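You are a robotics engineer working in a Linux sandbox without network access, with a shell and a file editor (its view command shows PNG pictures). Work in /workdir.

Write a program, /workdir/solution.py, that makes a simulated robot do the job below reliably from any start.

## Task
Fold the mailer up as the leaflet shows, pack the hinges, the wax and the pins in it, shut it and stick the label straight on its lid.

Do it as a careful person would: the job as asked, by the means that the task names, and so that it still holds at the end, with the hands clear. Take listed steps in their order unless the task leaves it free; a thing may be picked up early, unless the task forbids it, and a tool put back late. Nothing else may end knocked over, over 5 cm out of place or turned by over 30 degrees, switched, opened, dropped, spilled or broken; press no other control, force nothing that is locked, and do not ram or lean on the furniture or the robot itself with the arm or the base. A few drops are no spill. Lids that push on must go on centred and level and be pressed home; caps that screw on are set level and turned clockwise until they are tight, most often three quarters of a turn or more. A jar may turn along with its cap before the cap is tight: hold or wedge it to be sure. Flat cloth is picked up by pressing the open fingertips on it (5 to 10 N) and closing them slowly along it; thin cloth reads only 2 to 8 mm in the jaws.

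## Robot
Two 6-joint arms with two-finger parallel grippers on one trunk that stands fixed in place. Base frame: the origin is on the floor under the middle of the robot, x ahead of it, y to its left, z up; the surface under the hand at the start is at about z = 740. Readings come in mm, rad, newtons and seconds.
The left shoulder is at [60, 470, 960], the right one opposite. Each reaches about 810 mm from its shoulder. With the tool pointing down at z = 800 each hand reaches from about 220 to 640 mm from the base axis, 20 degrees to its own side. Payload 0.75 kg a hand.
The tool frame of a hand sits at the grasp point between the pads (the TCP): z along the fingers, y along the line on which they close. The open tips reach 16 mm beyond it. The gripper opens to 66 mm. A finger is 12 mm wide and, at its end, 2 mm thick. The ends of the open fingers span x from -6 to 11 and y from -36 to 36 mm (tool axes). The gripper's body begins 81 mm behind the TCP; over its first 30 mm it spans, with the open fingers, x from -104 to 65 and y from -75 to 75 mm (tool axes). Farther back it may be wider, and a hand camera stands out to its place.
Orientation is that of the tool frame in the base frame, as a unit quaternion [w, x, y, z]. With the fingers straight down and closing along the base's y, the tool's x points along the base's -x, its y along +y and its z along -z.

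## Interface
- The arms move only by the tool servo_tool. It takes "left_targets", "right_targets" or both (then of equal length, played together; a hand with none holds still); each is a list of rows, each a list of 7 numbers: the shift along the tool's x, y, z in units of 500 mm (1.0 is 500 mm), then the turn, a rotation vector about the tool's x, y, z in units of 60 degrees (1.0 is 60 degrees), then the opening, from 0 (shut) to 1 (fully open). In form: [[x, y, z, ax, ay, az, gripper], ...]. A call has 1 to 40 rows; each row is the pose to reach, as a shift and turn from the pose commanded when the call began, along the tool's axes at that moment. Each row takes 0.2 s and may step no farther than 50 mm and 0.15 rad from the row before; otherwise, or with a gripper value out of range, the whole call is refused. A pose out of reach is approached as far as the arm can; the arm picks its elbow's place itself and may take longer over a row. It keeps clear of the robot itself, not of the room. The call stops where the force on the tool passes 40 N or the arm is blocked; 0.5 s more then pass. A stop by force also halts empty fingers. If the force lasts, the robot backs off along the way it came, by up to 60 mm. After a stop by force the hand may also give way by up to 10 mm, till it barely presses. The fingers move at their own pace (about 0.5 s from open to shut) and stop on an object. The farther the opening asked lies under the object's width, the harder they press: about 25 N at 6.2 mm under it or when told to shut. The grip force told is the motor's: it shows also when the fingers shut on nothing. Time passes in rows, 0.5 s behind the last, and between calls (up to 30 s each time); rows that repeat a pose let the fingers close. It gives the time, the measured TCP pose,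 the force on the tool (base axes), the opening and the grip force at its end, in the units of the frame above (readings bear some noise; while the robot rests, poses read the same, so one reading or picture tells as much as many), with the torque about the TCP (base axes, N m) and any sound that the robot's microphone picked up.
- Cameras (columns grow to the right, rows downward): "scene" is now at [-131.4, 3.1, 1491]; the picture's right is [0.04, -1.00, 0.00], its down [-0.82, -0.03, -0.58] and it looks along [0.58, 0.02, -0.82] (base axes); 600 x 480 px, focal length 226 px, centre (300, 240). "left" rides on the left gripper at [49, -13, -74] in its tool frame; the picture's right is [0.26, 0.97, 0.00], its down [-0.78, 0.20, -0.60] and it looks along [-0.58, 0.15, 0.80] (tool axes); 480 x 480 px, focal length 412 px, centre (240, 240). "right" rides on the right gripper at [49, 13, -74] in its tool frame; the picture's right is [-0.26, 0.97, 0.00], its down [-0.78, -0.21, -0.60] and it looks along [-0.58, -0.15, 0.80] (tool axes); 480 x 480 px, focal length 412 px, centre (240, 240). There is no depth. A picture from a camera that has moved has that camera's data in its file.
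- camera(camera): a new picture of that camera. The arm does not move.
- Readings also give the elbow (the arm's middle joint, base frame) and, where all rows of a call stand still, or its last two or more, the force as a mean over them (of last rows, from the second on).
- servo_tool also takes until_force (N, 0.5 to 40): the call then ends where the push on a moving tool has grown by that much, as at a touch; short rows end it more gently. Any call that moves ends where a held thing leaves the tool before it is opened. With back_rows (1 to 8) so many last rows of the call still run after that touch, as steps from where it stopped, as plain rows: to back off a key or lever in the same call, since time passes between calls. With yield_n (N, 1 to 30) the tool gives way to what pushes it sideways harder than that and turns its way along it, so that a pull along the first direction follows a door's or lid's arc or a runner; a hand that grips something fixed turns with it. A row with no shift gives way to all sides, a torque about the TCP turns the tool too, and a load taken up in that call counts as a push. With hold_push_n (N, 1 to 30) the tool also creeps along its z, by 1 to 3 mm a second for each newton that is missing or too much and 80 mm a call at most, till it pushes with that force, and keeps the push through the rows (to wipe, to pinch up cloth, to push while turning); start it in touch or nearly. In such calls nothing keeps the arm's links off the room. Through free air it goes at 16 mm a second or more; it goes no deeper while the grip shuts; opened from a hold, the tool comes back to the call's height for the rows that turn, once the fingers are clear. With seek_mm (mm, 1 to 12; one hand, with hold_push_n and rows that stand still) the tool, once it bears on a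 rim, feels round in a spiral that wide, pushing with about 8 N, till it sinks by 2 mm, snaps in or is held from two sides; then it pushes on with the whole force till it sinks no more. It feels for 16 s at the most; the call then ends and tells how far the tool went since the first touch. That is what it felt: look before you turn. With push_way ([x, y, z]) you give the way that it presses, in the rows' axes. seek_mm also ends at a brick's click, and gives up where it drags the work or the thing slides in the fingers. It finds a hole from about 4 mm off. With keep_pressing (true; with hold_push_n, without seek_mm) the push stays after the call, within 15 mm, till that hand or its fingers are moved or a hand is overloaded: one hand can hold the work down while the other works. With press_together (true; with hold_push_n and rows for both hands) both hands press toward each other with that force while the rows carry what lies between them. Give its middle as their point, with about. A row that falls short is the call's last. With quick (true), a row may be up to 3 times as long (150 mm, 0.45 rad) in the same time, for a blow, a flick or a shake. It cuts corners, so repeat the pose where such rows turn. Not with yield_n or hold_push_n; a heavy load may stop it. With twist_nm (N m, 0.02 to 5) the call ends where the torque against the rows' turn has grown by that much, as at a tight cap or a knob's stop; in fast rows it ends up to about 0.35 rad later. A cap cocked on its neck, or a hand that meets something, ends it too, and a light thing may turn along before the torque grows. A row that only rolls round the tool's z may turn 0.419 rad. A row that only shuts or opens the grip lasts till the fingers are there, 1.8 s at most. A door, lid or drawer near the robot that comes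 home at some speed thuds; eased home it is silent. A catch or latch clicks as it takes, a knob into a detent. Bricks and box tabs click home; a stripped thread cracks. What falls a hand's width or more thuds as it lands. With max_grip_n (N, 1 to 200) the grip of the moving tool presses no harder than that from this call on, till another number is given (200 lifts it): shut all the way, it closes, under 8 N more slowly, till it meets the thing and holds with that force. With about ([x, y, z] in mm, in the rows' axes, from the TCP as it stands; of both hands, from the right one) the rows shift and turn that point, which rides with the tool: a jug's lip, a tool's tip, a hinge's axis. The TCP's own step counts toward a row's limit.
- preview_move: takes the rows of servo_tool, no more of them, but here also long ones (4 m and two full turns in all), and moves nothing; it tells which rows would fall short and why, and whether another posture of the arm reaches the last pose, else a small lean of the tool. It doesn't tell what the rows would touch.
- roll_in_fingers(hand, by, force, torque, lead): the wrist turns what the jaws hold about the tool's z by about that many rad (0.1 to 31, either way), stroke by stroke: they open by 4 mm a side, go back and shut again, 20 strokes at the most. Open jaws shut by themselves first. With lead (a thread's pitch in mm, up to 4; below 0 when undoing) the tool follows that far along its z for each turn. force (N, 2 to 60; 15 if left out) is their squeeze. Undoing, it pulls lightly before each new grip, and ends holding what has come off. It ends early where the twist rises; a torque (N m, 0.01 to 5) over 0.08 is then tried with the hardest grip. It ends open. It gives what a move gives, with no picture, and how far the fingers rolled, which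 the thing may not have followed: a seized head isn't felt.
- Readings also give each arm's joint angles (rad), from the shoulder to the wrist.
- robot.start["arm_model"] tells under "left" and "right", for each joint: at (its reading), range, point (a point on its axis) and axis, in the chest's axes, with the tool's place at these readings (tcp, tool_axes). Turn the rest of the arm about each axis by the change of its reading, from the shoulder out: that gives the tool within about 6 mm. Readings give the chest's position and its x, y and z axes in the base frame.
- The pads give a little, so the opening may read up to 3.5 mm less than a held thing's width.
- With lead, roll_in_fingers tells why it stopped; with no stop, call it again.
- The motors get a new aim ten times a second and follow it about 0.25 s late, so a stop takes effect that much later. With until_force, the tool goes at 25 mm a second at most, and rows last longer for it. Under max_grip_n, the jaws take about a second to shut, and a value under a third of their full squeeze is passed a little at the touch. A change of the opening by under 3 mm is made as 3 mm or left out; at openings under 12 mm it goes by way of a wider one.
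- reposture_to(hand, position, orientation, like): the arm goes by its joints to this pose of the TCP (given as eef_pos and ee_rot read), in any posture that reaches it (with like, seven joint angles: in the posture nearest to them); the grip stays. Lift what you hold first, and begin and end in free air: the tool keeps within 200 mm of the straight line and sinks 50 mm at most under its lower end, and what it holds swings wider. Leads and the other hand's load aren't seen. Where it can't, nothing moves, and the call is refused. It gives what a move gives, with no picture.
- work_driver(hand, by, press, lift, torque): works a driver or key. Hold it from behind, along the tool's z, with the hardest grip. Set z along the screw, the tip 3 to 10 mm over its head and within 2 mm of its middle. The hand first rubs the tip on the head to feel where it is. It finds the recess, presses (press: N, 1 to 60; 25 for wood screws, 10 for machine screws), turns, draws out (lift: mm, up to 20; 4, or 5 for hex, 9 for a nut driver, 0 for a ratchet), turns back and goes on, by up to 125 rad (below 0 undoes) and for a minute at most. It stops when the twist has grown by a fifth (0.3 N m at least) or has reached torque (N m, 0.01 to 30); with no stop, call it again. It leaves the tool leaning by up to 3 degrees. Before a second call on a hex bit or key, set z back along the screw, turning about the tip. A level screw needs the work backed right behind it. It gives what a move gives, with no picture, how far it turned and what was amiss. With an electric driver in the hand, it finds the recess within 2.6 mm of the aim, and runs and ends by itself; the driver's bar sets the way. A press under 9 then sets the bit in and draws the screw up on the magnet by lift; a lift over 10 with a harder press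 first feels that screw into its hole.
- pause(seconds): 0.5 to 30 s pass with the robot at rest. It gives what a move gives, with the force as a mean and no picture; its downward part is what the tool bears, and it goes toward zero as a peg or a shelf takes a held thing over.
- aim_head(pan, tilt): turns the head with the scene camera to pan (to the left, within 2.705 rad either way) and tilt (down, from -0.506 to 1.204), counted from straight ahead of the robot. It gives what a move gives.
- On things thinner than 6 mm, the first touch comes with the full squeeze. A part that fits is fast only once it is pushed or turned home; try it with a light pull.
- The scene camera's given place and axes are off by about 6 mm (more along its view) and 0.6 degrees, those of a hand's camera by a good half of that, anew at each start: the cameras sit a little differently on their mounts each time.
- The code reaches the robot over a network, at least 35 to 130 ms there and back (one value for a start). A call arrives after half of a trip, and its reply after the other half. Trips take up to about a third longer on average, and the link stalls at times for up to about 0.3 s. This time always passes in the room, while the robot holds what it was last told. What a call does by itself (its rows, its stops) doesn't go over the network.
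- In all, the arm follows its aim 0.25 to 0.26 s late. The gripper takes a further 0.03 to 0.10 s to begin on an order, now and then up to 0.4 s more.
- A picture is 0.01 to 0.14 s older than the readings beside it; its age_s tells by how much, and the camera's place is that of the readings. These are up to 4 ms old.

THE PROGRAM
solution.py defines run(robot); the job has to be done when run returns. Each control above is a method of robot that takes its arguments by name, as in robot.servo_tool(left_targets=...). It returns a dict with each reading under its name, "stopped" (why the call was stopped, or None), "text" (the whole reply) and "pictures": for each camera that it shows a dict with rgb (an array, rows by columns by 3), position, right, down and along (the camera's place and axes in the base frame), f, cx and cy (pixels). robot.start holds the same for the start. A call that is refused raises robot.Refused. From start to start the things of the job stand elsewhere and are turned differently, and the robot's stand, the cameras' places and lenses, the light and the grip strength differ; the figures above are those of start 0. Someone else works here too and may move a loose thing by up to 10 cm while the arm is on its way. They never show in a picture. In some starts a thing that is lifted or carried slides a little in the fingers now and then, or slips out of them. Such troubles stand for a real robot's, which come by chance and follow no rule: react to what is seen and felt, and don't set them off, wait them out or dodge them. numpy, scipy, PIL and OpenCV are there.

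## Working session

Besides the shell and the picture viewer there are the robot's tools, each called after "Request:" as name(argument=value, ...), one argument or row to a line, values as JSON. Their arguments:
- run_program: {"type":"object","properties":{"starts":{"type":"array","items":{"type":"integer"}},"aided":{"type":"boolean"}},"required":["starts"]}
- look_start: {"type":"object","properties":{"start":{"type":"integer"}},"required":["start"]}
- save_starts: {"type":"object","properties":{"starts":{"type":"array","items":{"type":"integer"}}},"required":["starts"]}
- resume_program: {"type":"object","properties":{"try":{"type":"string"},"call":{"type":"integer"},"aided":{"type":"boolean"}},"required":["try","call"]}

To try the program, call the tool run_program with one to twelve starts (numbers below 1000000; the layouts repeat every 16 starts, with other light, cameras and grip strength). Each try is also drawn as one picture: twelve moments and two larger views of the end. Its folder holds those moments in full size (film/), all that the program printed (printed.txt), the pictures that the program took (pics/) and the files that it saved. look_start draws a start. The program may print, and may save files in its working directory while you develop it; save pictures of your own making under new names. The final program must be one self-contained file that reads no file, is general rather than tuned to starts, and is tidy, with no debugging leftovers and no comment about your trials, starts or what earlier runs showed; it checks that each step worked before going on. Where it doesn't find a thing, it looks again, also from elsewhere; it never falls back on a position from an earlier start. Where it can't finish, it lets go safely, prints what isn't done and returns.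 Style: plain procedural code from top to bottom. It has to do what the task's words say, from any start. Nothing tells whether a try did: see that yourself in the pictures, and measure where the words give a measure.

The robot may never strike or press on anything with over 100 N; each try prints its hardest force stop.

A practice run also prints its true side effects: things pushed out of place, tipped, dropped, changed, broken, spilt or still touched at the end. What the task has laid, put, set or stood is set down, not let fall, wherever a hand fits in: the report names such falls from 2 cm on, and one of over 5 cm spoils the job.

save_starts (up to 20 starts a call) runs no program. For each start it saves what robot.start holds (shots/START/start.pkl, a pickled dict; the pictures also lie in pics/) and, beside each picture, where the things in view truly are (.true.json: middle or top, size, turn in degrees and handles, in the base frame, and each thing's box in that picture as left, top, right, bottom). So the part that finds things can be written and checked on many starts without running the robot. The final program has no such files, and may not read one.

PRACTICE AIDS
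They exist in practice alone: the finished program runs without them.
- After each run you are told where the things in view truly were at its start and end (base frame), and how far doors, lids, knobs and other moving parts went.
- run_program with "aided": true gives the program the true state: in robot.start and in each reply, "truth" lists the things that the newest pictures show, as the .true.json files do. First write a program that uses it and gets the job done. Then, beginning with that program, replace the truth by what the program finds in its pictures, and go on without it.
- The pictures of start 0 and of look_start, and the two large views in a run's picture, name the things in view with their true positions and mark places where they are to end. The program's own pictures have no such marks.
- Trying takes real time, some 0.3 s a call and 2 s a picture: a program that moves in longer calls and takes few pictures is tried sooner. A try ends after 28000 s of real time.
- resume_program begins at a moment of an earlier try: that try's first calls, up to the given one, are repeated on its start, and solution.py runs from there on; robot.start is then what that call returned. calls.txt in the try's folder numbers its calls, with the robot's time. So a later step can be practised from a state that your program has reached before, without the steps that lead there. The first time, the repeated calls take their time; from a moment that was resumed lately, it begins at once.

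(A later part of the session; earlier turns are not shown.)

```bash
cd /workdir; cat dev/p1_kin.py dev/p2_move.py
```

```text
from functools import lru_cache

import numpy as np
import cv2
from scipy.ndimage import map_coordinates, uniform_filter
from scipy.optimize import least_squares
from scipy.spatial import cKDTree
from scipy.spatial.transform import Rotation as Rot

HANDS = ('left', 'right')
SIDE = {'left': 1, 'right': -1}
TABLE = 740.0
UP = np.array([0.0, 0.0, 1.0])
DOWN = np.diag([-1.0, 1.0, -1.0])
JOINTS = [0, 1, 3, 4, 5, 6]
STIFFNESS = np.array([50.0, 265.0, 227.0, 14.0, 40.0, 10.0])
LAG = np.radians([0.14, 0.75, 0.44, 0.18, 0.18, 0.16])
TIP = np.array([2.0, 0.0, 16.0])
BODY = np.array([(x, y, z) for xs, ys, zs in (((-18, 25), (-76, 76), (-100, -76)), ((62,), (-25, 25), (-92, -74)), ((-108,), (-28, 0, 28), (-138, -98)), ((-25, 29), (-58, 58), (-48,)))
                 for x in xs for y in ys for z in zs], float)
S = {}


class Failed(Exception):
    pass


class Bumped(Exception):
    pass


def unit(v):
    v = np.asarray(v, float)
    return v / np.linalg.norm(v)


def expm(v):
    return cv2.Rodrigues(np.asarray(v, float))[0]


def logm(R):
    return Rot.from_matrix(R).as_rotvec()


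def turn(axis, degrees):
    return expm(unit(axis) * np.radians(degrees))


def rot_y(a):
    c, s, R = np.cos(a), np.sin(a), np.zeros(np.shape(a) + (3, 3))
    R[..., 1, 1], R[..., 0, 0], R[..., 2, 2], R[..., 0, 2], R[..., 2, 0] = 1, c, c, s, -s
    return R


def rot_z(a):
    c, s, R = np.cos(a), np.sin(a), np.zeros(np.shape(a) + (3, 3))
    R[..., 2, 2], R[..., 0, 0], R[..., 1, 1], R[..., 1, 0], R[..., 0, 1] = 1, c, c, s, -s
    return R


def wrap(a, period=2 * np.pi):
    return (a + period / 2) % period - period / 2


def frame(z, x_hint):
    z = unit(z)
    x = unit(np.asarray(x_hint, float) - z * np.dot(x_hint, z))
    return np.array([x, np.cross(z, x), z]).T


def shoulder(h):
    return np.array([60.0, 470.0 * SIDE[h], 960.0])


def fk(h, q):
    s = -SIDE[h]
    upper = rot_z(s * q[0]) @ rot_y(q[1])
    fore = upper @ rot_y(q[2])
    R = fore @ rot_z(s * q[3]) @ rot_y(q[4]) @ rot_z(s * q[5])
    return shoulder(h) + upper @ [59.55, 0, 300] + 300 * fore[:, 2] + 200 * R[:, 2], R


def ik(h, p, R, like=None):
    """Joint angles for one pose or an array of poses; with like, the solution nearest to those angles."""
    s = -SIDE[h]
    x, y, z = np.moveaxis(p - 200 * R[..., 2] - shoulder(h), -1, 0)
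    upper, crank = np.hypot(59.55, 300), np.arctan2(59.55, 300)
    bend = np.arccos(np.clip((x * x + y * y + z * z - upper ** 2 - 300 ** 2) / (600 * upper), -1, 1))
    waist = np.arctan2(y, x)
    lean = np.arctan2(np.hypot(x, y), z) - np.arctan2(300 * np.sin(bend), upper + 300 * np.cos(bend)) - crank
    W = (rot_z(waist) @ rot_y(lean + bend + crank)).swapaxes(-1, -2) @ R
    a, b, c = np.arctan2(W[..., 1, 2], W[..., 0, 2]), np.arccos(np.clip(W[..., 2, 2], -1, 1)), np.arctan2(W[..., 2, 1], -W[..., 2, 0])
    q = np.stack([s * waist, lean, bend + crank, s * a, b, s * c], -1)
    if like is None:
        return q
    both = [q, q * [1, 1, 1, 1, -1, 1] + [0, 0, 0, np.pi, 0, np.pi]]
    return min((like + wrap(x - like) for x in both), key=lambda x: np.abs(x - like).sum())


def true_fk(h, q, cal=None):
    """The tool's real pose at these joint readings; cal holds joint zeros, shoulder and camera mount errors."""
    cal = S['cal'][h] if cal is None else cal
    p, R = fk(h, q + cal[:6])
    B = expm(cal[9:12])
    return B @ (p - shoulder(h)) + shoulder(h) + cal[6:9], B @ R


def true_ik(h, p, R, like=None):
    cal = S['cal'][h]
    B = expm(cal[9:12])
    near = None if like is None else like + cal[:6]
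    return ik(h, B.T @ (p - shoulder(h) - cal[6:9]) + shoulder(h), B.T @ R, near) - cal[:6]


def read_pose(reply, h):
    w, x, y, z = reply[h + '_ee_rot']
    return np.array(reply[h + '_eef_pos'], float), Rot.from_quat([x, y, z, w]).as_matrix()


def joints(h, reply=None):
    reply = S['reply'] if reply is None else reply
    return ik(h, *read_pose(reply, h), np.array(reply[h + '_joint angles'])[JOINTS])


def where(h, point=TIP):
    p, R = true_fk(h, joints(h))
    return p + R @ point


def sag(q):
    """How far the arm's own weight bends its joints."""
    elbow, forearm = 0.06 * np.cos(q[1]) + 0.3 * np.sin(q[1]), 0.3 * np.sin(q[1] + q[2])
    return np.array([0.04, 1.25 + 15 * elbow + 3 * forearm, 0.87 + 3 * forearm, 0, 0, 0]) / STIFFNESS


def jacobian(h, q, point=np.zeros(3)):
    """How a point of the tool moves (mm) and the tool turns for each joint's radian."""
    s = -SIDE[h]
    upper = rot_z(s * q[0]) @ rot_y(q[1])
    fore = upper @ rot_y(q[2])
    rolled = fore @ rot_z(s * q[3])
    p, R = fk(h, q)
    elbow, wrist = shoulder(h) + upper @ [59.55, 0, 300], p - 200 * R[:, 2]
    axes = np.array([s * UP, upper[:, 1], upper[:, 1], s * fore[:, 2], rolled[:, 1], s * R[:, 2]])
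    pivots = np.array([shoulder(h), shoulder(h), elbow, wrist, wrist, wrist])
    return np.vstack([np.cross(axes, p + R @ point - pivots).T, axes.T])


def begin(robot):
    S.update(robot=robot, reply=robot.start, cal={'scene': np.zeros(6)}, places=[], clicks=0, unsure=set(), trained=[], pinched=[], items={},
             seen={panel: 0.0 for panel in PANELS}, outcomes=[], fast=[], label_grip=None,
             green={name: np.array([-0.18, -0.1]) for name in PRIOR}, warmth={name: [] for name in PRIOR},
             dice=np.random.default_rng(1), sent={}, aim={}, grip={}, push={}, way={}, trim={}, bent={}, mount={})
    for h in HANDS:
        p, R = read_pose(robot.start, h)
        pic = robot.start['pictures'][h]
        S['cal'][h] = np.zeros(18)
        S['grip'][h], S['way'][h], S['trim'][h] = 1.0, np.zeros(6), np.zeros(6)
        S['mount'][h] = (R.T @ (pic['position'] - p), R.T @ pic_axes(pic))
        take_stock(h)


def take_stock(h):
    """At the start and after a stop, a hand's command is known only roughly, from where the hand is."""
    S['aim'][h], S['push'][h], S['bent'][h] = joints(h), np.zeros(3), np.zeros(6)
    S['sent'][h] = fk(h, S['aim'][h] - 0.75 * sag(S['aim'][h]))
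    S['unsure'].add(h)


def set_anew(h):
    """In free air: gives the robot a command that is known exactly."""
    q = S['aim'][h] - sag(S['aim'][h])
    p, R = S['sent'][h] = fk(h, q)
    call('reposture_to', hand=h, position=p.tolist(), orientation=np.roll(Rot.from_matrix(R).as_quat(), 1).tolist(), like=np.insert(q, 2, 0).tolist())
    S['unsure'].remove(h)


def call(tool, **arguments):
    """Uses one of the robot's controls, keeps its readings, and counts the clicks that were heard."""
    S['reply'] = getattr(S['robot'], tool)(**arguments)
    S['clicks'] += S['reply']['text'].count('click')
    return S['reply']


def pic_axes(pic):
    return Rot.from_matrix(np.array([pic['right'], pic['down'], pic['along']]).T).as_matrix()


def aimed(h):
    return true_fk(h, S['aim'][h])


def at(point, R, tool_point=TIP, grip=None, push=(0, 0, 0)):
    """A way point: a point of the tool at a point of the room, pushing there with a force (N)."""
    return np.asarray(point, float) - R @ tool_point, R, grip, np.asarray(push, float), tool_point


def trace(h, points, step, after=None):
    """Rows of joint angles, opening and extra deflection along straight lines through the way points."""
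    q, grip, push = after[:3] if after else (S['aim'][h], S['grip'][h], S['push'][h])
    p, R = true_fk(h, q)
    rows = []
    for p1, R1, grip1, push1, tool_point in points:
        spin = logm(R.T @ R1)
        a, b = p + R @ tool_point, p1 + R1 @ tool_point
        n = int(np.ceil(max(1, np.linalg.norm(b - a) / step, np.linalg.norm(spin) / min(0.11, step / 120), np.linalg.norm(push1 - push) / 4)))
        grip = grip if grip1 is None else grip1
        for t in np.arange(1, n + 1) / n:
            Rt, force = R @ expm(spin * t), push + (push1 - push) * t
            q = true_ik(h, a + (b - a) * t - Rt @ tool_point, Rt, q)
            rows.append((q, grip, force, jacobian(h, q, tool_point)[:3].T @ force / 1000 / STIFFNESS))
        p, R, push = p1, R1, push1
    return rows


def bearable(h, q, way, deflection):
    """The share of a push that can be given without a stop for force, since the joints' friction counts toward that."""
    friction, push = 1000 * np.linalg.lstsq(jacobian(h, q).T, (STIFFNESS * [LAG * way, deflection]).T, rcond=None)[0][:3].T
    return next((share for share in (1, 0.9, 0.8, 0.7, 0.6) if np.linalg.norm(friction + share * push) < 33), 0.5)


def lead(h, rows):
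    """Poses to command for the rows: each joint is led by the lag that its friction causes, and by what its weight and the push bend it."""
    (p0, R0), q0, bent, way, steps = S['sent'][h], S['aim'][h], S['bent'][h], S['way'][h], []
    for (q, grip, force, deflection), (next_q, *_) in zip(rows, rows[1:] + rows[-1:]):
        motion = 3 * (next_q - q0) if force.any() else q - q0
        way = np.clip(way + (motion + 0.3 * (deflection - bent)) / np.radians(0.06), -1, 1)
        p, R = fk(h, q + way * LAG - sag(q) + S['trim'][h] + deflection * bearable(h, q, way, deflection))
        spin = logm(R0.T @ R)
        n = int(max(np.linalg.norm(p - p0) / 48, np.linalg.norm(spin) / 0.145)) + 1
        steps += [(p0 + (p - p0) * t, R0 @ expm(spin * t), min(float(grip), 1)) for t in np.arange(1, n + 1) / n]
        p0, R0, q0, bent = p, R, q, deflection
    S['aim'][h], S['way'][h], S['grip'][h], S['push'][h], S['bent'][h] = q, way, grip, force, bent
    return steps


def play(rows, **options):
    """Sends each hand its rows, spread over the same time. Tells whether all were played."""
    steps = {h: lead(h, rows[h]) for h in rows}
    count = max(map(len, steps.values()))
    for first in range(0, count, 40):
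        targets = {}
        for h in steps:
            (p0, R0), part = S['sent'][h], [steps[h][k * len(steps[h]) // count] for k in range(first, min(first + 40, count))]
            targets[h + '_targets'] = [[*map(float, R0.T @ (p - p0) / 500), *map(float, logm(R0.T @ R) / np.radians(60)), grip] for p, R, grip in part]
            S['sent'][h] = part[-1][:2]
        reply = call('servo_tool', **targets, **options)
        if reply['stopped'] or 'short by' in reply['text']:
            return halted(rows, reply)
    return True


def halted(moving, reply):
    """A hand that lost what it held or fell short can go on; a stop by force is a bump."""
    stop = reply['stopped'] or ''
    for h in HANDS:
        if h in moving or h in stop:
            take_stock(h)
        elif stop:
            S['unsure'].add(h)
    if 'limit' in stop or 'blocked' in stop:
        raise Bumped(stop)
    return False


def together(points, step=9):
    return play({h: trace(h, points[h], step) for h in points})


def move(h, *points, step=25, **options):
    return play({h: trace(h, points, step)}, **options)


def settle(h, tolerance=0.8, tries=3):
    """In free air: steers the joints on to their aim."""
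    goal = S['aim'][h]
    for k in range(tries):
        q = joints(h)
        if np.linalg.norm(fk(h, goal)[0] - fk(h, q)[0]) < tolerance:
            break
        short = np.sign(goal - q) == np.sign(S['way'][h])
        S['trim'][h] = S['trim'][h] + np.clip(goal - q, -0.02, 0.02) * short
        S['aim'][h] = q
        play({h: [(goal, S['grip'][h], np.zeros(3), np.zeros(6))]})
    S['trim'][h] = np.zeros(6)


def jaws(h, width, force=200):
    """Only opens or shuts the grip, and gives the opening that it comes to."""
    S['grip'][h] = width / 66
    return call('servo_tool', **{h + '_targets': [[0, 0, 0, 0, 0, 0, width / 66]]}, max_grip_n=force)[h + '_gripper_width']


def wait(seconds):
    call('pause', seconds=seconds)


def travel(h, *points, lift=None, step=25, **options):
    """Rises till the hand is over all that is near, crosses by turning the joints, and comes down through the way points."""
    height = max(rims(S['box'])[0][:, 2].max() + 25, TABLE + 110)
    lift = lift or (lambda p, R: height - (p + np.vstack([BODY, TIP]) @ R.T)[:, 2].min())

    def lifted(p, R):
        return p + UP * max(lift(p, R), 0), R

    q0, q1 = true_ik(h, *lifted(*aimed(h)), S['aim'][h]), true_ik(h, *lifted(*points[0][:2]))
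    n = int(np.ceil(max(1, np.abs(q1 - q0) @ [14, 12, 10, 8, 8, 7.5] * 0.75, np.abs(q1 - q0).max() * 9)))
    middles = np.linspace(q0, q1, n + 1)
    poses = [true_fk(h, q) for q in middles]
    lifts = np.array([lift(p, R) for p, R in poses])
    lifts = np.maximum((lifts - 12 * np.maximum(np.abs(np.arange(n + 1)[:, None] - np.arange(n + 1)) - 1, 0)).max(1), 0)
    clear = at(poses[0][0] + lifts[0] * UP, poses[0][1], np.zeros(3))
    if h in S['unsure']:
        move(h, clear)
        set_anew(h)
    rows = trace(h, [clear], 30)
    grip = S['grip'][h] if points[0][2] is None else points[0][2]
    rows += [(true_ik(h, p + up * UP, R, q), grip, np.zeros(3), np.zeros(6)) for q, (p, R), up in zip(middles[1:], poses[1:], lifts[1:])]
    return play({h: rows + trace(h, points, step, rows[-1])}, **options)


def has_label(h):
    return h == 'right' and S['label_grip'] is not None


def park(h):
    home = at([230, 480 * SIDE[h], 1060], DOWN, grip=float(not has_label(h)))
    if np.linalg.norm(aimed(h)[0] - home[0]) > 25:
        travel(h, home)


def back_out():
    """Both hands let go (but not of the label), draw back the way they point, and park."""
    for h in sorted(HANDS, key=lambda hand: -where(hand)[2]):
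        for _ in range(3):
            try:
                p, R = true_fk(h, joints(h))
                S['trim'][h] = np.zeros(6)
                if p[2] < TABLE + 220:
                    jaws(h, 0 if has_label(h) else min(S['reply'][h + '_gripper_width'] + 12, 66))
                    move(h, at(p - 3 * R[:, 2], R, np.zeros(3)), at(p - 60 * R[:, 2] + 20 * UP, R, np.zeros(3)), step=12)
                park(h)
                break
            except (Bumped, S['robot'].Refused):
                pass
```

```bash
cd /workdir; cat dev/p90_pack.py dev/p91_label.py dev/p99_run.py
```

```text
SLOTS = {'wax': 0, 'hinges': -45, 'pins': 46}


def item_searches(name):
    """Where to look for a small box: where it was last, where the scene camera shows its colour, in the mailer, then all over."""
    if name in S['items']:
        yield S['items'][name][0][:2]
    for h in HANDS:
        park(h)
    yield from item_spots(look('scene'), name)
    yield here()[0, :2]
    yield from (np.array([x, y]) for y in (430, 580, 280, 130) for x in (320, 450, 580))


def find_item(name):
    """Finds a small box by the left hand's camera from straight above it."""
    park('right')
    for target in item_searches(name):
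        for _ in range(3):
            item, miss = item_in(look_down('left', np.r_[target, TABLE + 20], 260), name)
            if item is None:
                break
            if miss < 3.2 + 3 * in_mailer(item) and np.linalg.norm(item[0][:2] - target) < 45:
                S['items'][name] = item
                return item
            target = item[0][:2]
    raise Failed('the %s cannot be found' % name)


def grasp_at(place, size, R):
    """The fingertips round a small box, with the tool turned by R in the box's own frame."""
    return at([*place[:2], TABLE + place[3] + size[2] - 12], rot_z(place[2]) @ R, grip=(size[1] + 18) / 66)


def ease(*points):
    return max(strain('left', np.array([p, p + 70 * UP]), np.array([R, R]), heights=False) for p, R, *_ in points)


def low_over(size):
    """A rule for travel that carries a small box no higher than the things on the way ask for."""
    heights, points = S['heights'].copy(), rims(S['box'])[0]
    column, row = np.round(cells(points)).astype(int).T
    np.maximum.at(heights, (row, column), points[:, 2] - TABLE)
    heights = cv2.dilate(np.maximum(heights, 26), disk(10))
    parts = np.vstack([BODY, [(x, y, 30 + size[2] - 26) for x in (-40, 0, 40) for y in (-20, 20)]])
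    return lambda p, R: (TABLE + 16 + height_at(p + parts @ R.T, heights) - (p + parts @ R.T)[:, 2]).max()


def shift_item(name, item, grasp, target):
    """Takes a small box from one way point to another. Where it has been moved or is lost on the way, the hand just rises."""
    h, size = 'left', item[1]
    travel(h, shifted(grasp, 45 * UP))
    settle(h)
    view, top = look(h), item_corners(*item)[:4]
    inside = project(view, np.vstack([top.mean(0), 0.6 * top.mean(0) + 0.4 * top]))
    if np.nanmean(sample(item_mask(view, name, 50).astype(np.float32), inside)) < 0.7:
        return
    move(h, grasp, step=10)
    settle(h)
    if abs(jaws(h, 0, 12) - size[1]) < 6:
        target = with_grip(target, 0)
        travel(h, shifted(target, 62 * UP), lift=low_over(size))
        for height in (28, 0):
            settle(h)
            if S['reply'][h + '_gripper_width'] > size[1] - 8:
                move(h, shifted(target, height * UP), step=7)
        S['items'][name] = np.r_[where(h)[:2], item[0][2] + np.arctan2(*(target[1] @ grasp[1].T)[1::-1, 0]), 0], size
    jaws(h, size[1] + 5)
    move(h, at(where(h) + 75 * UP, aimed(h)[1]), step=10)


def draw_nearer(item):
    """Presses the fingertips on a small box that cannot be taken where it lies, and drags it toward the middle of the hand's reach."""
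    top = item_corners(*item)[:4].mean(0)
    x, y, _ = shoulder('left') - top
    R = lean(np.degrees(np.arctan2(y, x)), np.interp(np.hypot(x, y), (400, 620), (85, 52)), 180)
    drag({'left': [at(top + k * np.sign(np.hypot(x, y) - 400) * unit([x, y, 0]), R, np.array([6.0, 0, 16]), 0) for k in range(0, 91, 15)]})
    lift_off('left')


def set_aside(name, item):
    """Sets a small box down on a free spot at the left, if there is one."""
    for h in HANDS:
        park(h)
    map_things(look('scene'))
    reach, (place, size) = np.hypot(MAP_X - 60, MAP_Y - 470), item
    free = (cv2.erode(S['free'] * S['table'], disk(15)) > 0) & (reach > 270) & (reach < 520) & (MAP_Y > 480)
    if free.any():
        k = np.where(free, np.minimum(MAP_Y, 640) - 0.4 * np.abs(MAP_X - 400), -np.inf).argmax()
        turns = [(rot_z(half) @ turn([0, 1, 0], pitch) @ DOWN, abs(pitch) / 100) for half in (0, np.pi) for pitch in (0, -15, 15, -30, 30)]
        R, _ = min(turns, key=lambda option: max(ease(grasp_at(place, size, option[0])), 0.5) + option[1])
        targets = [(grasp_at((MAP_X.flat[k], MAP_Y.flat[k], yaw, 0), size, R), abs(np.sin(yaw)) / 2) for yaw in np.radians(range(0, 360, 15))]
        target, _ = min(targets, key=lambda option: max(ease(option[0]), 0.6) + option[1] + 9 * (ease(option[0]) > 0.95))
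        if ease(grasp_at(place, size, R), target) < 1:
            shift_item(name, item, grasp_at(place, size, R), target)
        elif not in_mailer(item):
            draw_nearer(item)


def clear_table():
    """Sets the small boxes that lie near the blank farther left, so that it has room to turn."""
    for name in ITEMS:
        find_item(name)
    for name in sorted(ITEMS, key=lambda name: -S['items'][name][0][1]):
        for _ in range(3):
            if S['items'][name][0][1] < 470:
                set_aside(name, S['items'][name])
                find_item(name)


def slot_ways(name, size):
    """A small box in the jaws, set down across the mailer's floor."""
    return [[at([SLOTS[name], 2, size[2] - 10], lean(-90, elevation, roll), grip=0)] for elevation, roll in ((90, 0), (80, 0), (70, 0), (70, 180))]


def pack_job():
    return [[sum(ways, []) for ways in zip(*[slot_ways(name, ITEMS[name]) for name in SLOTS])], 'left']


def packed(name):
    corners = in_box_frame(item_corners(*S['items'][name]))
    return abs(corners[:, 0].mean() - SLOTS[name]) < 10 and np.abs(corners[:, 1]).max() < 55


def pack(name):
    """Puts a small box into its slot, and looks whether it lies there."""
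    for tries in range(6):
        place, size = item = find_item(name)
        if packed(name):
            return
        if tries:
            locate('left')
        bring([pack_job()], [tuck_job(), shut_job(), label_job()])
        pairs = [(grasp_at(place, size, rot_z(half) @ way[0][1]), room(way)[0]) for way in slot_ways(name, size) for half in (-np.pi / 2, np.pi / 2)]
        try:
            grasp, target = min(pairs, key=lambda pair: ease(*pair))
            park('right')
            shift_item(name, item, grasp, target) if ease(grasp) < 1 else set_aside(name, item)
        except (Bumped, S['robot'].Refused):
            back_out()
    raise Failed('the %s could not be packed' % name)


LABEL = np.array([(-45, -35, 0), (45, -35, 0), (45, 35, 0), (-45, 35, 0)], float)
LABEL_SPOT = np.array([20, 1.75, 56.5])


def snap(view, image, corners, spread, reaches):
    """Shifts and turns the corners of a convex thing till its outline lies where the image falls off. Also gives the share of the outline found."""
    middle, x = corners.mean(0), np.zeros(6)

    def moved(x):
        return middle + (corners - middle) @ expm(x[3:] * np.radians(spread[3:])).T + x[:3] * spread[:3]

    for reach in reaches:
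        ends = cv2.convexHull(project(view, moved(x)).astype(np.float32), returnPoints=False).ravel()
        a, b, t = np.repeat(ends, 16), np.repeat(np.roll(ends, -1), 16), np.tile(np.linspace(0.08, 0.92, 16), len(ends))[:, None]

        def outline(x):
            pixels = project(view, moved(x))
            return pixels[a] + t * (pixels[b] - pixels[a]), pixels[b] - pixels[a]

        points, along = outline(x)
        n, steps = along[:, ::-1] * [1, -1] / np.linalg.norm(along, axis=1, keepdims=True), np.arange(-reach - 1.5, reach + 1.6, 0.5)
        line = sample(image, points[:, None] + n[:, None] * steps[:, None])
        drop = np.nan_to_num(line[:, :-6] - line[:, 6:])
        target, found = points + n * steps[3 + drop.argmax(1)][:, None], drop.max(1) > 0.15
        fit = least_squares(lambda x: np.r_[((outline(x)[0] - target) * n).sum(1)[found], x], x, loss='cauchy', f_scale=max(reach / 5, 0.7), max_nfev=20)
        x = fit.x
    return moved(x), (np.abs(fit.fun[:-6]) < 1.5).sum() / len(a)


def whiteness(view, radius=9):
    """How light the darkest colour is, with print closed over."""
    return cv2.morphologyEx(np.log(view['rgb'].min(2)), cv2.MORPH_CLOSE, disk(radius))


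def peel_way(azimuth, roll, corner, first, last):
    """The jaws take a free corner of the label and turn it back over the feeder's edge, since it only peels at a wide angle."""
    stages = [(a, a, 7 + a / 50) for a in np.linspace(first, last, 7)] + [(last, 116, 15), (last, 116, 24), (70, 105, 60), (55, 95, 100)]
    way = [at([corner, -11 - radius * np.cos(np.radians(a)), 72 + radius * np.sin(np.radians(a))], lean(azimuth, 0, roll, -tilt), grip=0) for tilt, a, radius in stages]
    return [backed(way[0], 35)] + way


def lay_way(azimuth, roll, corner):
    """The label in the jaws slopes down to its far edge, and lies flat once the fingertips are near the lid."""
    askew = max(abs(azimuth + 90) - 30, 0)
    return [at(LABEL_SPOT + [corner, -18, lift + askew / 6], lean(azimuth, 0, roll, -22 - askew / 5), grip=0) for lift in (52, 8)]


def label_grips():
    """The ways in which the right hand can peel the label off the feeder, with their prices."""
    grips, bulk, S['bulk'] = {}, S['bulk'], 0 * S['bulk']
    for azimuth in range(-150, -29, 15):
        for roll in ROLLS:
            for corner in (-35, 35):
                for first, last in ((28, 110), (42, 110), (28, 97), (42, 97)):
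                    way, grip = peel_way(azimuth, roll, corner, first, last), (azimuth, roll, corner)
                    worst = strain_at('right', way, S['label'][None])[0]
                    if worst < 0.95 and (azimuth + 90) * corner > -1200:
                        grips[grip] = min(grips.get(grip, (9,)), (max(worst, 0.5) + (110 - last) / 25 + first / 200 + abs(azimuth + 90) / 300, first, last))
    S['bulk'] = bulk
    best = min(grips.values(), default=(0,))[0]
    return {grip: price for grip, price in grips.items() if price[0] < best + 0.45}


def on_label(spots, azimuth, elevation, roll):
    """The shut fingertips on points of the label, as it is to lie on the lid."""
    return sum(hold_ways([(*LABEL_SPOT[:2] + place, azimuth, elevation, [roll]) for place in spots], 0, 56), [])


@lru_cache(None)
def tack_ways(grip):
    """The left hand presses on the label's middle and its far corners, clear of the right hand that still holds it."""
    spots, laying = [(0, 12), (-grip[2], 25), (grip[2], 26)], lay_way(*grip)[1]
    ways = [on_label(spots, grip[0] + 180 + swing, elevation, roll) for swing in (0, 25, -25, 50, -50) for elevation in (55, 68) for roll in ROLLS]
    gaps = [min(hands_apart(point, laying) for point in way) for way in ways]
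    return [way for way, room_left in zip(ways, gaps) if room_left >= min(15, max(gaps))]


def lay_job(grip):
    return [[lay_way(*grip)], tack_ways(grip), 'right']


def label_job():
    return tuple(map(lay_job, S['label_grips']))


def white_patch(view, height, near, within):
    """The place and the turn (give or take a half turn) of the label-sized white patch that lies at a height near a point."""
    white = from_above(view, whiteness(view, 1 if view['name'] == 'scene' else 9), height)
    white = np.where(np.hypot(MAP_X - near[0], MAP_Y - near[1]) < within, white, 0)
    count, blobs, stats, middles = cv2.connectedComponentsWithStats(cv2.morphologyEx((white > white.max() - 0.25).astype(np.uint8), cv2.MORPH_OPEN, disk(1)))
    for k in sorted(range(1, count), key=lambda k: abs(stats[k, 4] * CELL ** 2 - 6300)):
        (x, y), (a, b), angle = cv2.minAreaRect(np.c_[MAP_X[blobs == k], MAP_Y[blobs == k]].astype(np.float32))
        if 65 < max(a, b) < 115 and 45 < min(a, b) < 90:
            return np.array([x, y, np.radians(angle + 90 * (a < b))])


def find_label():
    """Where the label lies on its feeder; the dark feeder tells which edge is the free one."""
    for h in HANDS:
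        park(h)
    rough = white_patch(look('scene'), 75, (420, -260), 230)
    for target in ([] if rough is None else [rough[:2]] * 2) + [(x, y) for y in (-230, -330) for x in (420, 320, 520)]:
        view = look_down('right', np.r_[target, TABLE + 75], 230)
        place = white_patch(view, 75, target, 130)
        if place is not None:
            sides = [np.nanmean(sample(view['light'], project(view, np.array([(u, v, 75) for u in (-30, 0, 30)]) @ rot_z(place[2]).T + [*place[:2], TABLE]))) for v in (-50, 50)]
            corners = LABEL @ rot_z(place[2] + np.pi * (sides[0] < sides[1])).T + [*place[:2], TABLE + 75]
            corners, share = snap(view, whiteness(view), corners, np.array([20, 20, 3, 0.5, 0.5, 15]), (14, 7, 3))
            along = corners[1] + corners[2] - corners[0] - corners[3]
            if share > 0.5:
                S['label'] = np.r_[corners.mean(0)[:2], np.arctan2(along[1], along[0])]
                S['label_grips'] = label_grips()
                return
    raise Failed('the label cannot be found on its feeder')


def peel_label(grip):
    """Peels the label off, and tells whether the dark feeder shows where it was."""
    h, (_, first, last), feeder = 'right', S['label_grips'][grip], dict(zip(('x', 'y', 'yaw'), S['label']))
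    points = room(peel_way(*grip, first, last), feeder)
    travel(h, with_grip(points[0], 40))
    settle(h)
    move(h, with_grip(points[1], 40), step=6)
    settle(h)
    jaws(h, 0)
    move(h, *points[2:], step=5)
    view = look(h)
    bed = project(view, np.array([spot('floor', u, v, 73.5, feeder) for u in range(-30, 31, 10) for v in (5, 15, 25)]))
    return np.mean(sample(whiteness(view), bed, 0) > np.log(view['level'])) < 0.5


def refit(view):
    """Corrects the mailer's place from one close view."""
    new_place()
    add_fit(fit_view(view, S['box'], (8, 4, 3)), 30, 0.3)


def label_on_lid(lift=0.0):
    M, origin = placed('floor')
    return origin + (LABEL + LABEL_SPOT + lift * UP) @ M.T


def label_error(corners):
    """How far a flat label's middle is from its spot on the lid, and by what angle it is askew."""
    M, origin = placed('floor')
    along = M.T @ (corners[1] + corners[2] - corners[0] - corners[3])
    return (corners.mean(0) - origin - M @ LABEL_SPOT) * [1, 1, 0], np.degrees(np.arctan2(along[1], along[0]))


def lay_label(grip):
    """The right hand lays the label on the lid and steers it straight under the left hand's camera."""
    h, g, (azimuth, roll, corner) = 'right', 'left', grip
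    above, down = room(lay_way(*grip))
    travel(h, shifted(above, 30 * UP), above)
    settle(h)
    look_down(g, room([at(LABEL_SPOT + [0, 20, 5], DOWN, np.zeros(3))])[0][0], 240)
    held, height = (LABEL - [corner, -18, 0]) @ lean(azimuth, 0, roll) + TIP, (down[0] + down[1] @ TIP)[2]
    for k in range(9):
        view, (p, R) = look(g), true_fk(h, joints(h))
        refit(view)
        corners, share = snap(view, whiteness(view), p + held @ R.T, np.array([6, 6, 3, 8, 8, 10]), (30, 16, 8, 4, 3))
        corners = corners if share > 0.4 else p + held @ R.T
        held, tip = (corners - p) @ R, where(h)
        flat = tip + (corners - tip) @ expm(np.cross(unit(np.cross(corners[1] - corners[0], corners[3] - corners[0])), UP)).T
        off, skew = label_error(flat)
        if k > 1 and np.linalg.norm(off) < 4 and abs(skew) < 0.7:
            break
        straight, middle, (p, R) = turn(UP, -skew), flat.mean(0), aimed(h)
        goal = np.r_[(middle - off + straight @ (tip - middle))[:2], height]
        try:
            move(h, *[at(goal + lift * UP, straight @ R) for lift in ((30, 0) if k == 0 else (0,))], step=4)
            settle(h)
        except Bumped:
            height = max(height, where(h)[2]) + 5
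            move(h, at([*goal[:2], height + 3], straight @ R), step=4)
        if k == 0:
            held = (label_on_lid(4) - aimed(h)[0]) @ aimed(h)[1]


def tack_label(grip):
    """The left fingertips tack the label at three points and stay on it, while the right ones slip off its corner."""
    h, g = 'right', 'left'
    middle, *corners = room(choose(lay_job(grip))[2])
    press_on(g, middle, 10)
    for last, point in zip([middle] + corners, corners + [middle]):
        move(g, shifted(last, 10 * UP), shifted(point, 10 * UP), step=8)
        move(g, point, *[with_push(point, -10 * UP)] * 3, step=5)
    jaws(h, 8)
    p, R = aimed(h)
    move(h, at(p - 45 * R[:, 2], R, np.zeros(3)), step=5)
    lift_off(g)


def press_label():
    """Presses the label on with the fingertips, spot by spot from the middle outward; strokes would drag the light box along."""
    h, way = choose([[on_label(LABEL[:, :2], azimuth, elevation, roll) for azimuth in range(0, 360, 45) for elevation in (80, 64) for roll in ROLLS]])
    _, R, _, _, tip = way[0]

    def over(u, v, lift=0, force=0):
        return room([at(LABEL_SPOT + [u, v, lift], R, tip, 0, -force * UP)])[0]

    park(other(h))
    travel(h, over(0, 0, 10))
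    for u in sorted(np.linspace(-39, 39, 9), key=abs):
        move(h, over(u, -31, 9), step=15)
        settle(h)
        dabs = [over(u, v, lift, force) for v in np.linspace(-31, 31, 9) for lift, force in ((8, 0), (0, 4), (0, 7), (0, 7), (8, 0))]
        move(h, *dabs, over(u, 31, 10), step=12)
    lift_off(h)


def label_seen():
    """How far the label on the lid is off its spot and askew, or None if it isn't there."""
    park('right')
    view = look_down('left', label_on_lid().mean(0), 260)
    refit(view)
    corners, share = snap(view, whiteness(view), label_on_lid(-1), np.array([15, 15, 1.5, 1, 1, 10]), (30, 16, 8, 4, 3))
    return label_error(corners) if share > 0.5 else None


def put_label_on():
    """Takes the label from the feeder, unless it is in the hand already, and tacks it on the lid."""
    if not has_label('right'):
        find_label()
        bring([label_job()])
        grip = min(S['label_grips'], key=lambda grip: S['label_grips'][grip][0] + max(job_strain(lay_job(grip), here())[0], 0.5) ** 3)
        if not peel_label(grip):
            return
        S['label_grip'] = grip
    lay_label(S['label_grip'])
    tack_label(S['label_grip'])


def went_well(action):
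    try:
        action()
        return True
    except (Bumped, S['robot'].Refused):
        back_out()
        locate()
        return False


def stick_label():
    for _ in range(4):
        went_well(put_label_on)
        if label_seen():
            break
    else:
        raise Failed('the label could not be laid on the lid')
    S['label_grip'] = None
    if not any(went_well(press_label) for _ in range(3)):
        raise Failed('the label could not be pressed on')
    error = label_seen()
    if error is None or abs(error[1]) > 4:
        raise Failed('the label does not lie straight on the lid')


def run(robot):
    begin(robot)
    S['box'] = dict(S['seen'], x=420.0, y=100.0, yaw=0.0)
    try:
        calibrate('left')
        clear_table()
        if len(blank_views('right')[0]) < 100:
            locate()
            bring([middle_job()], [[pinch_ways('tuck')], back_job()])
        calibrate('right')
        find_label()
        locate()
        work('the back wall does not stand', lambda: under(70, 'back'), fold_back)
        work('the back wall leans out', lambda: under(81, 'back'), fold_back, 1, needed=False)
        work('the front wall does not stand', lambda: under(70, 'front'), fold_front)
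        work('the front wall leans out', lambda: under(84, 'front'), fold_front, 2, needed=False)
        lift_flaps('inner-', 'inner+')
        work('an ear does not stay in', lambda: under(65, 'back ear-', 'front ear-', 'back ear+', 'front ear+'), fold_ear, 10)
        work('a side wall does not lock', unrolled, roll_side, 7)
        S['fast'] = ['front', 'back', 'outer-', 'outer+']
        S['box'].update({panel: 90.0 for panel in S['fast']})
        work('a wing of the lid does not stay in', lambda: under(79, 'wing-', 'wing+'), fold_wing, 6)
        for name in SLOTS:
            pack(name)
        locate()
        work('the tuck flap does not stay bent', lambda: under(48, 'tuck'), fold_tuck)
        work('the lid does not stay shut', lambda: under(78, 'lid'), tuck_in)
        press_lid()
        locate()
        stick_label()
        print('Done: the mailer is folded, packed, shut and labelled.')
    except (Failed, Bumped, robot.Refused) as reason:
        print('Not done, from this step on:', reason)
    S['label_grip'] = None
    back_out()
```

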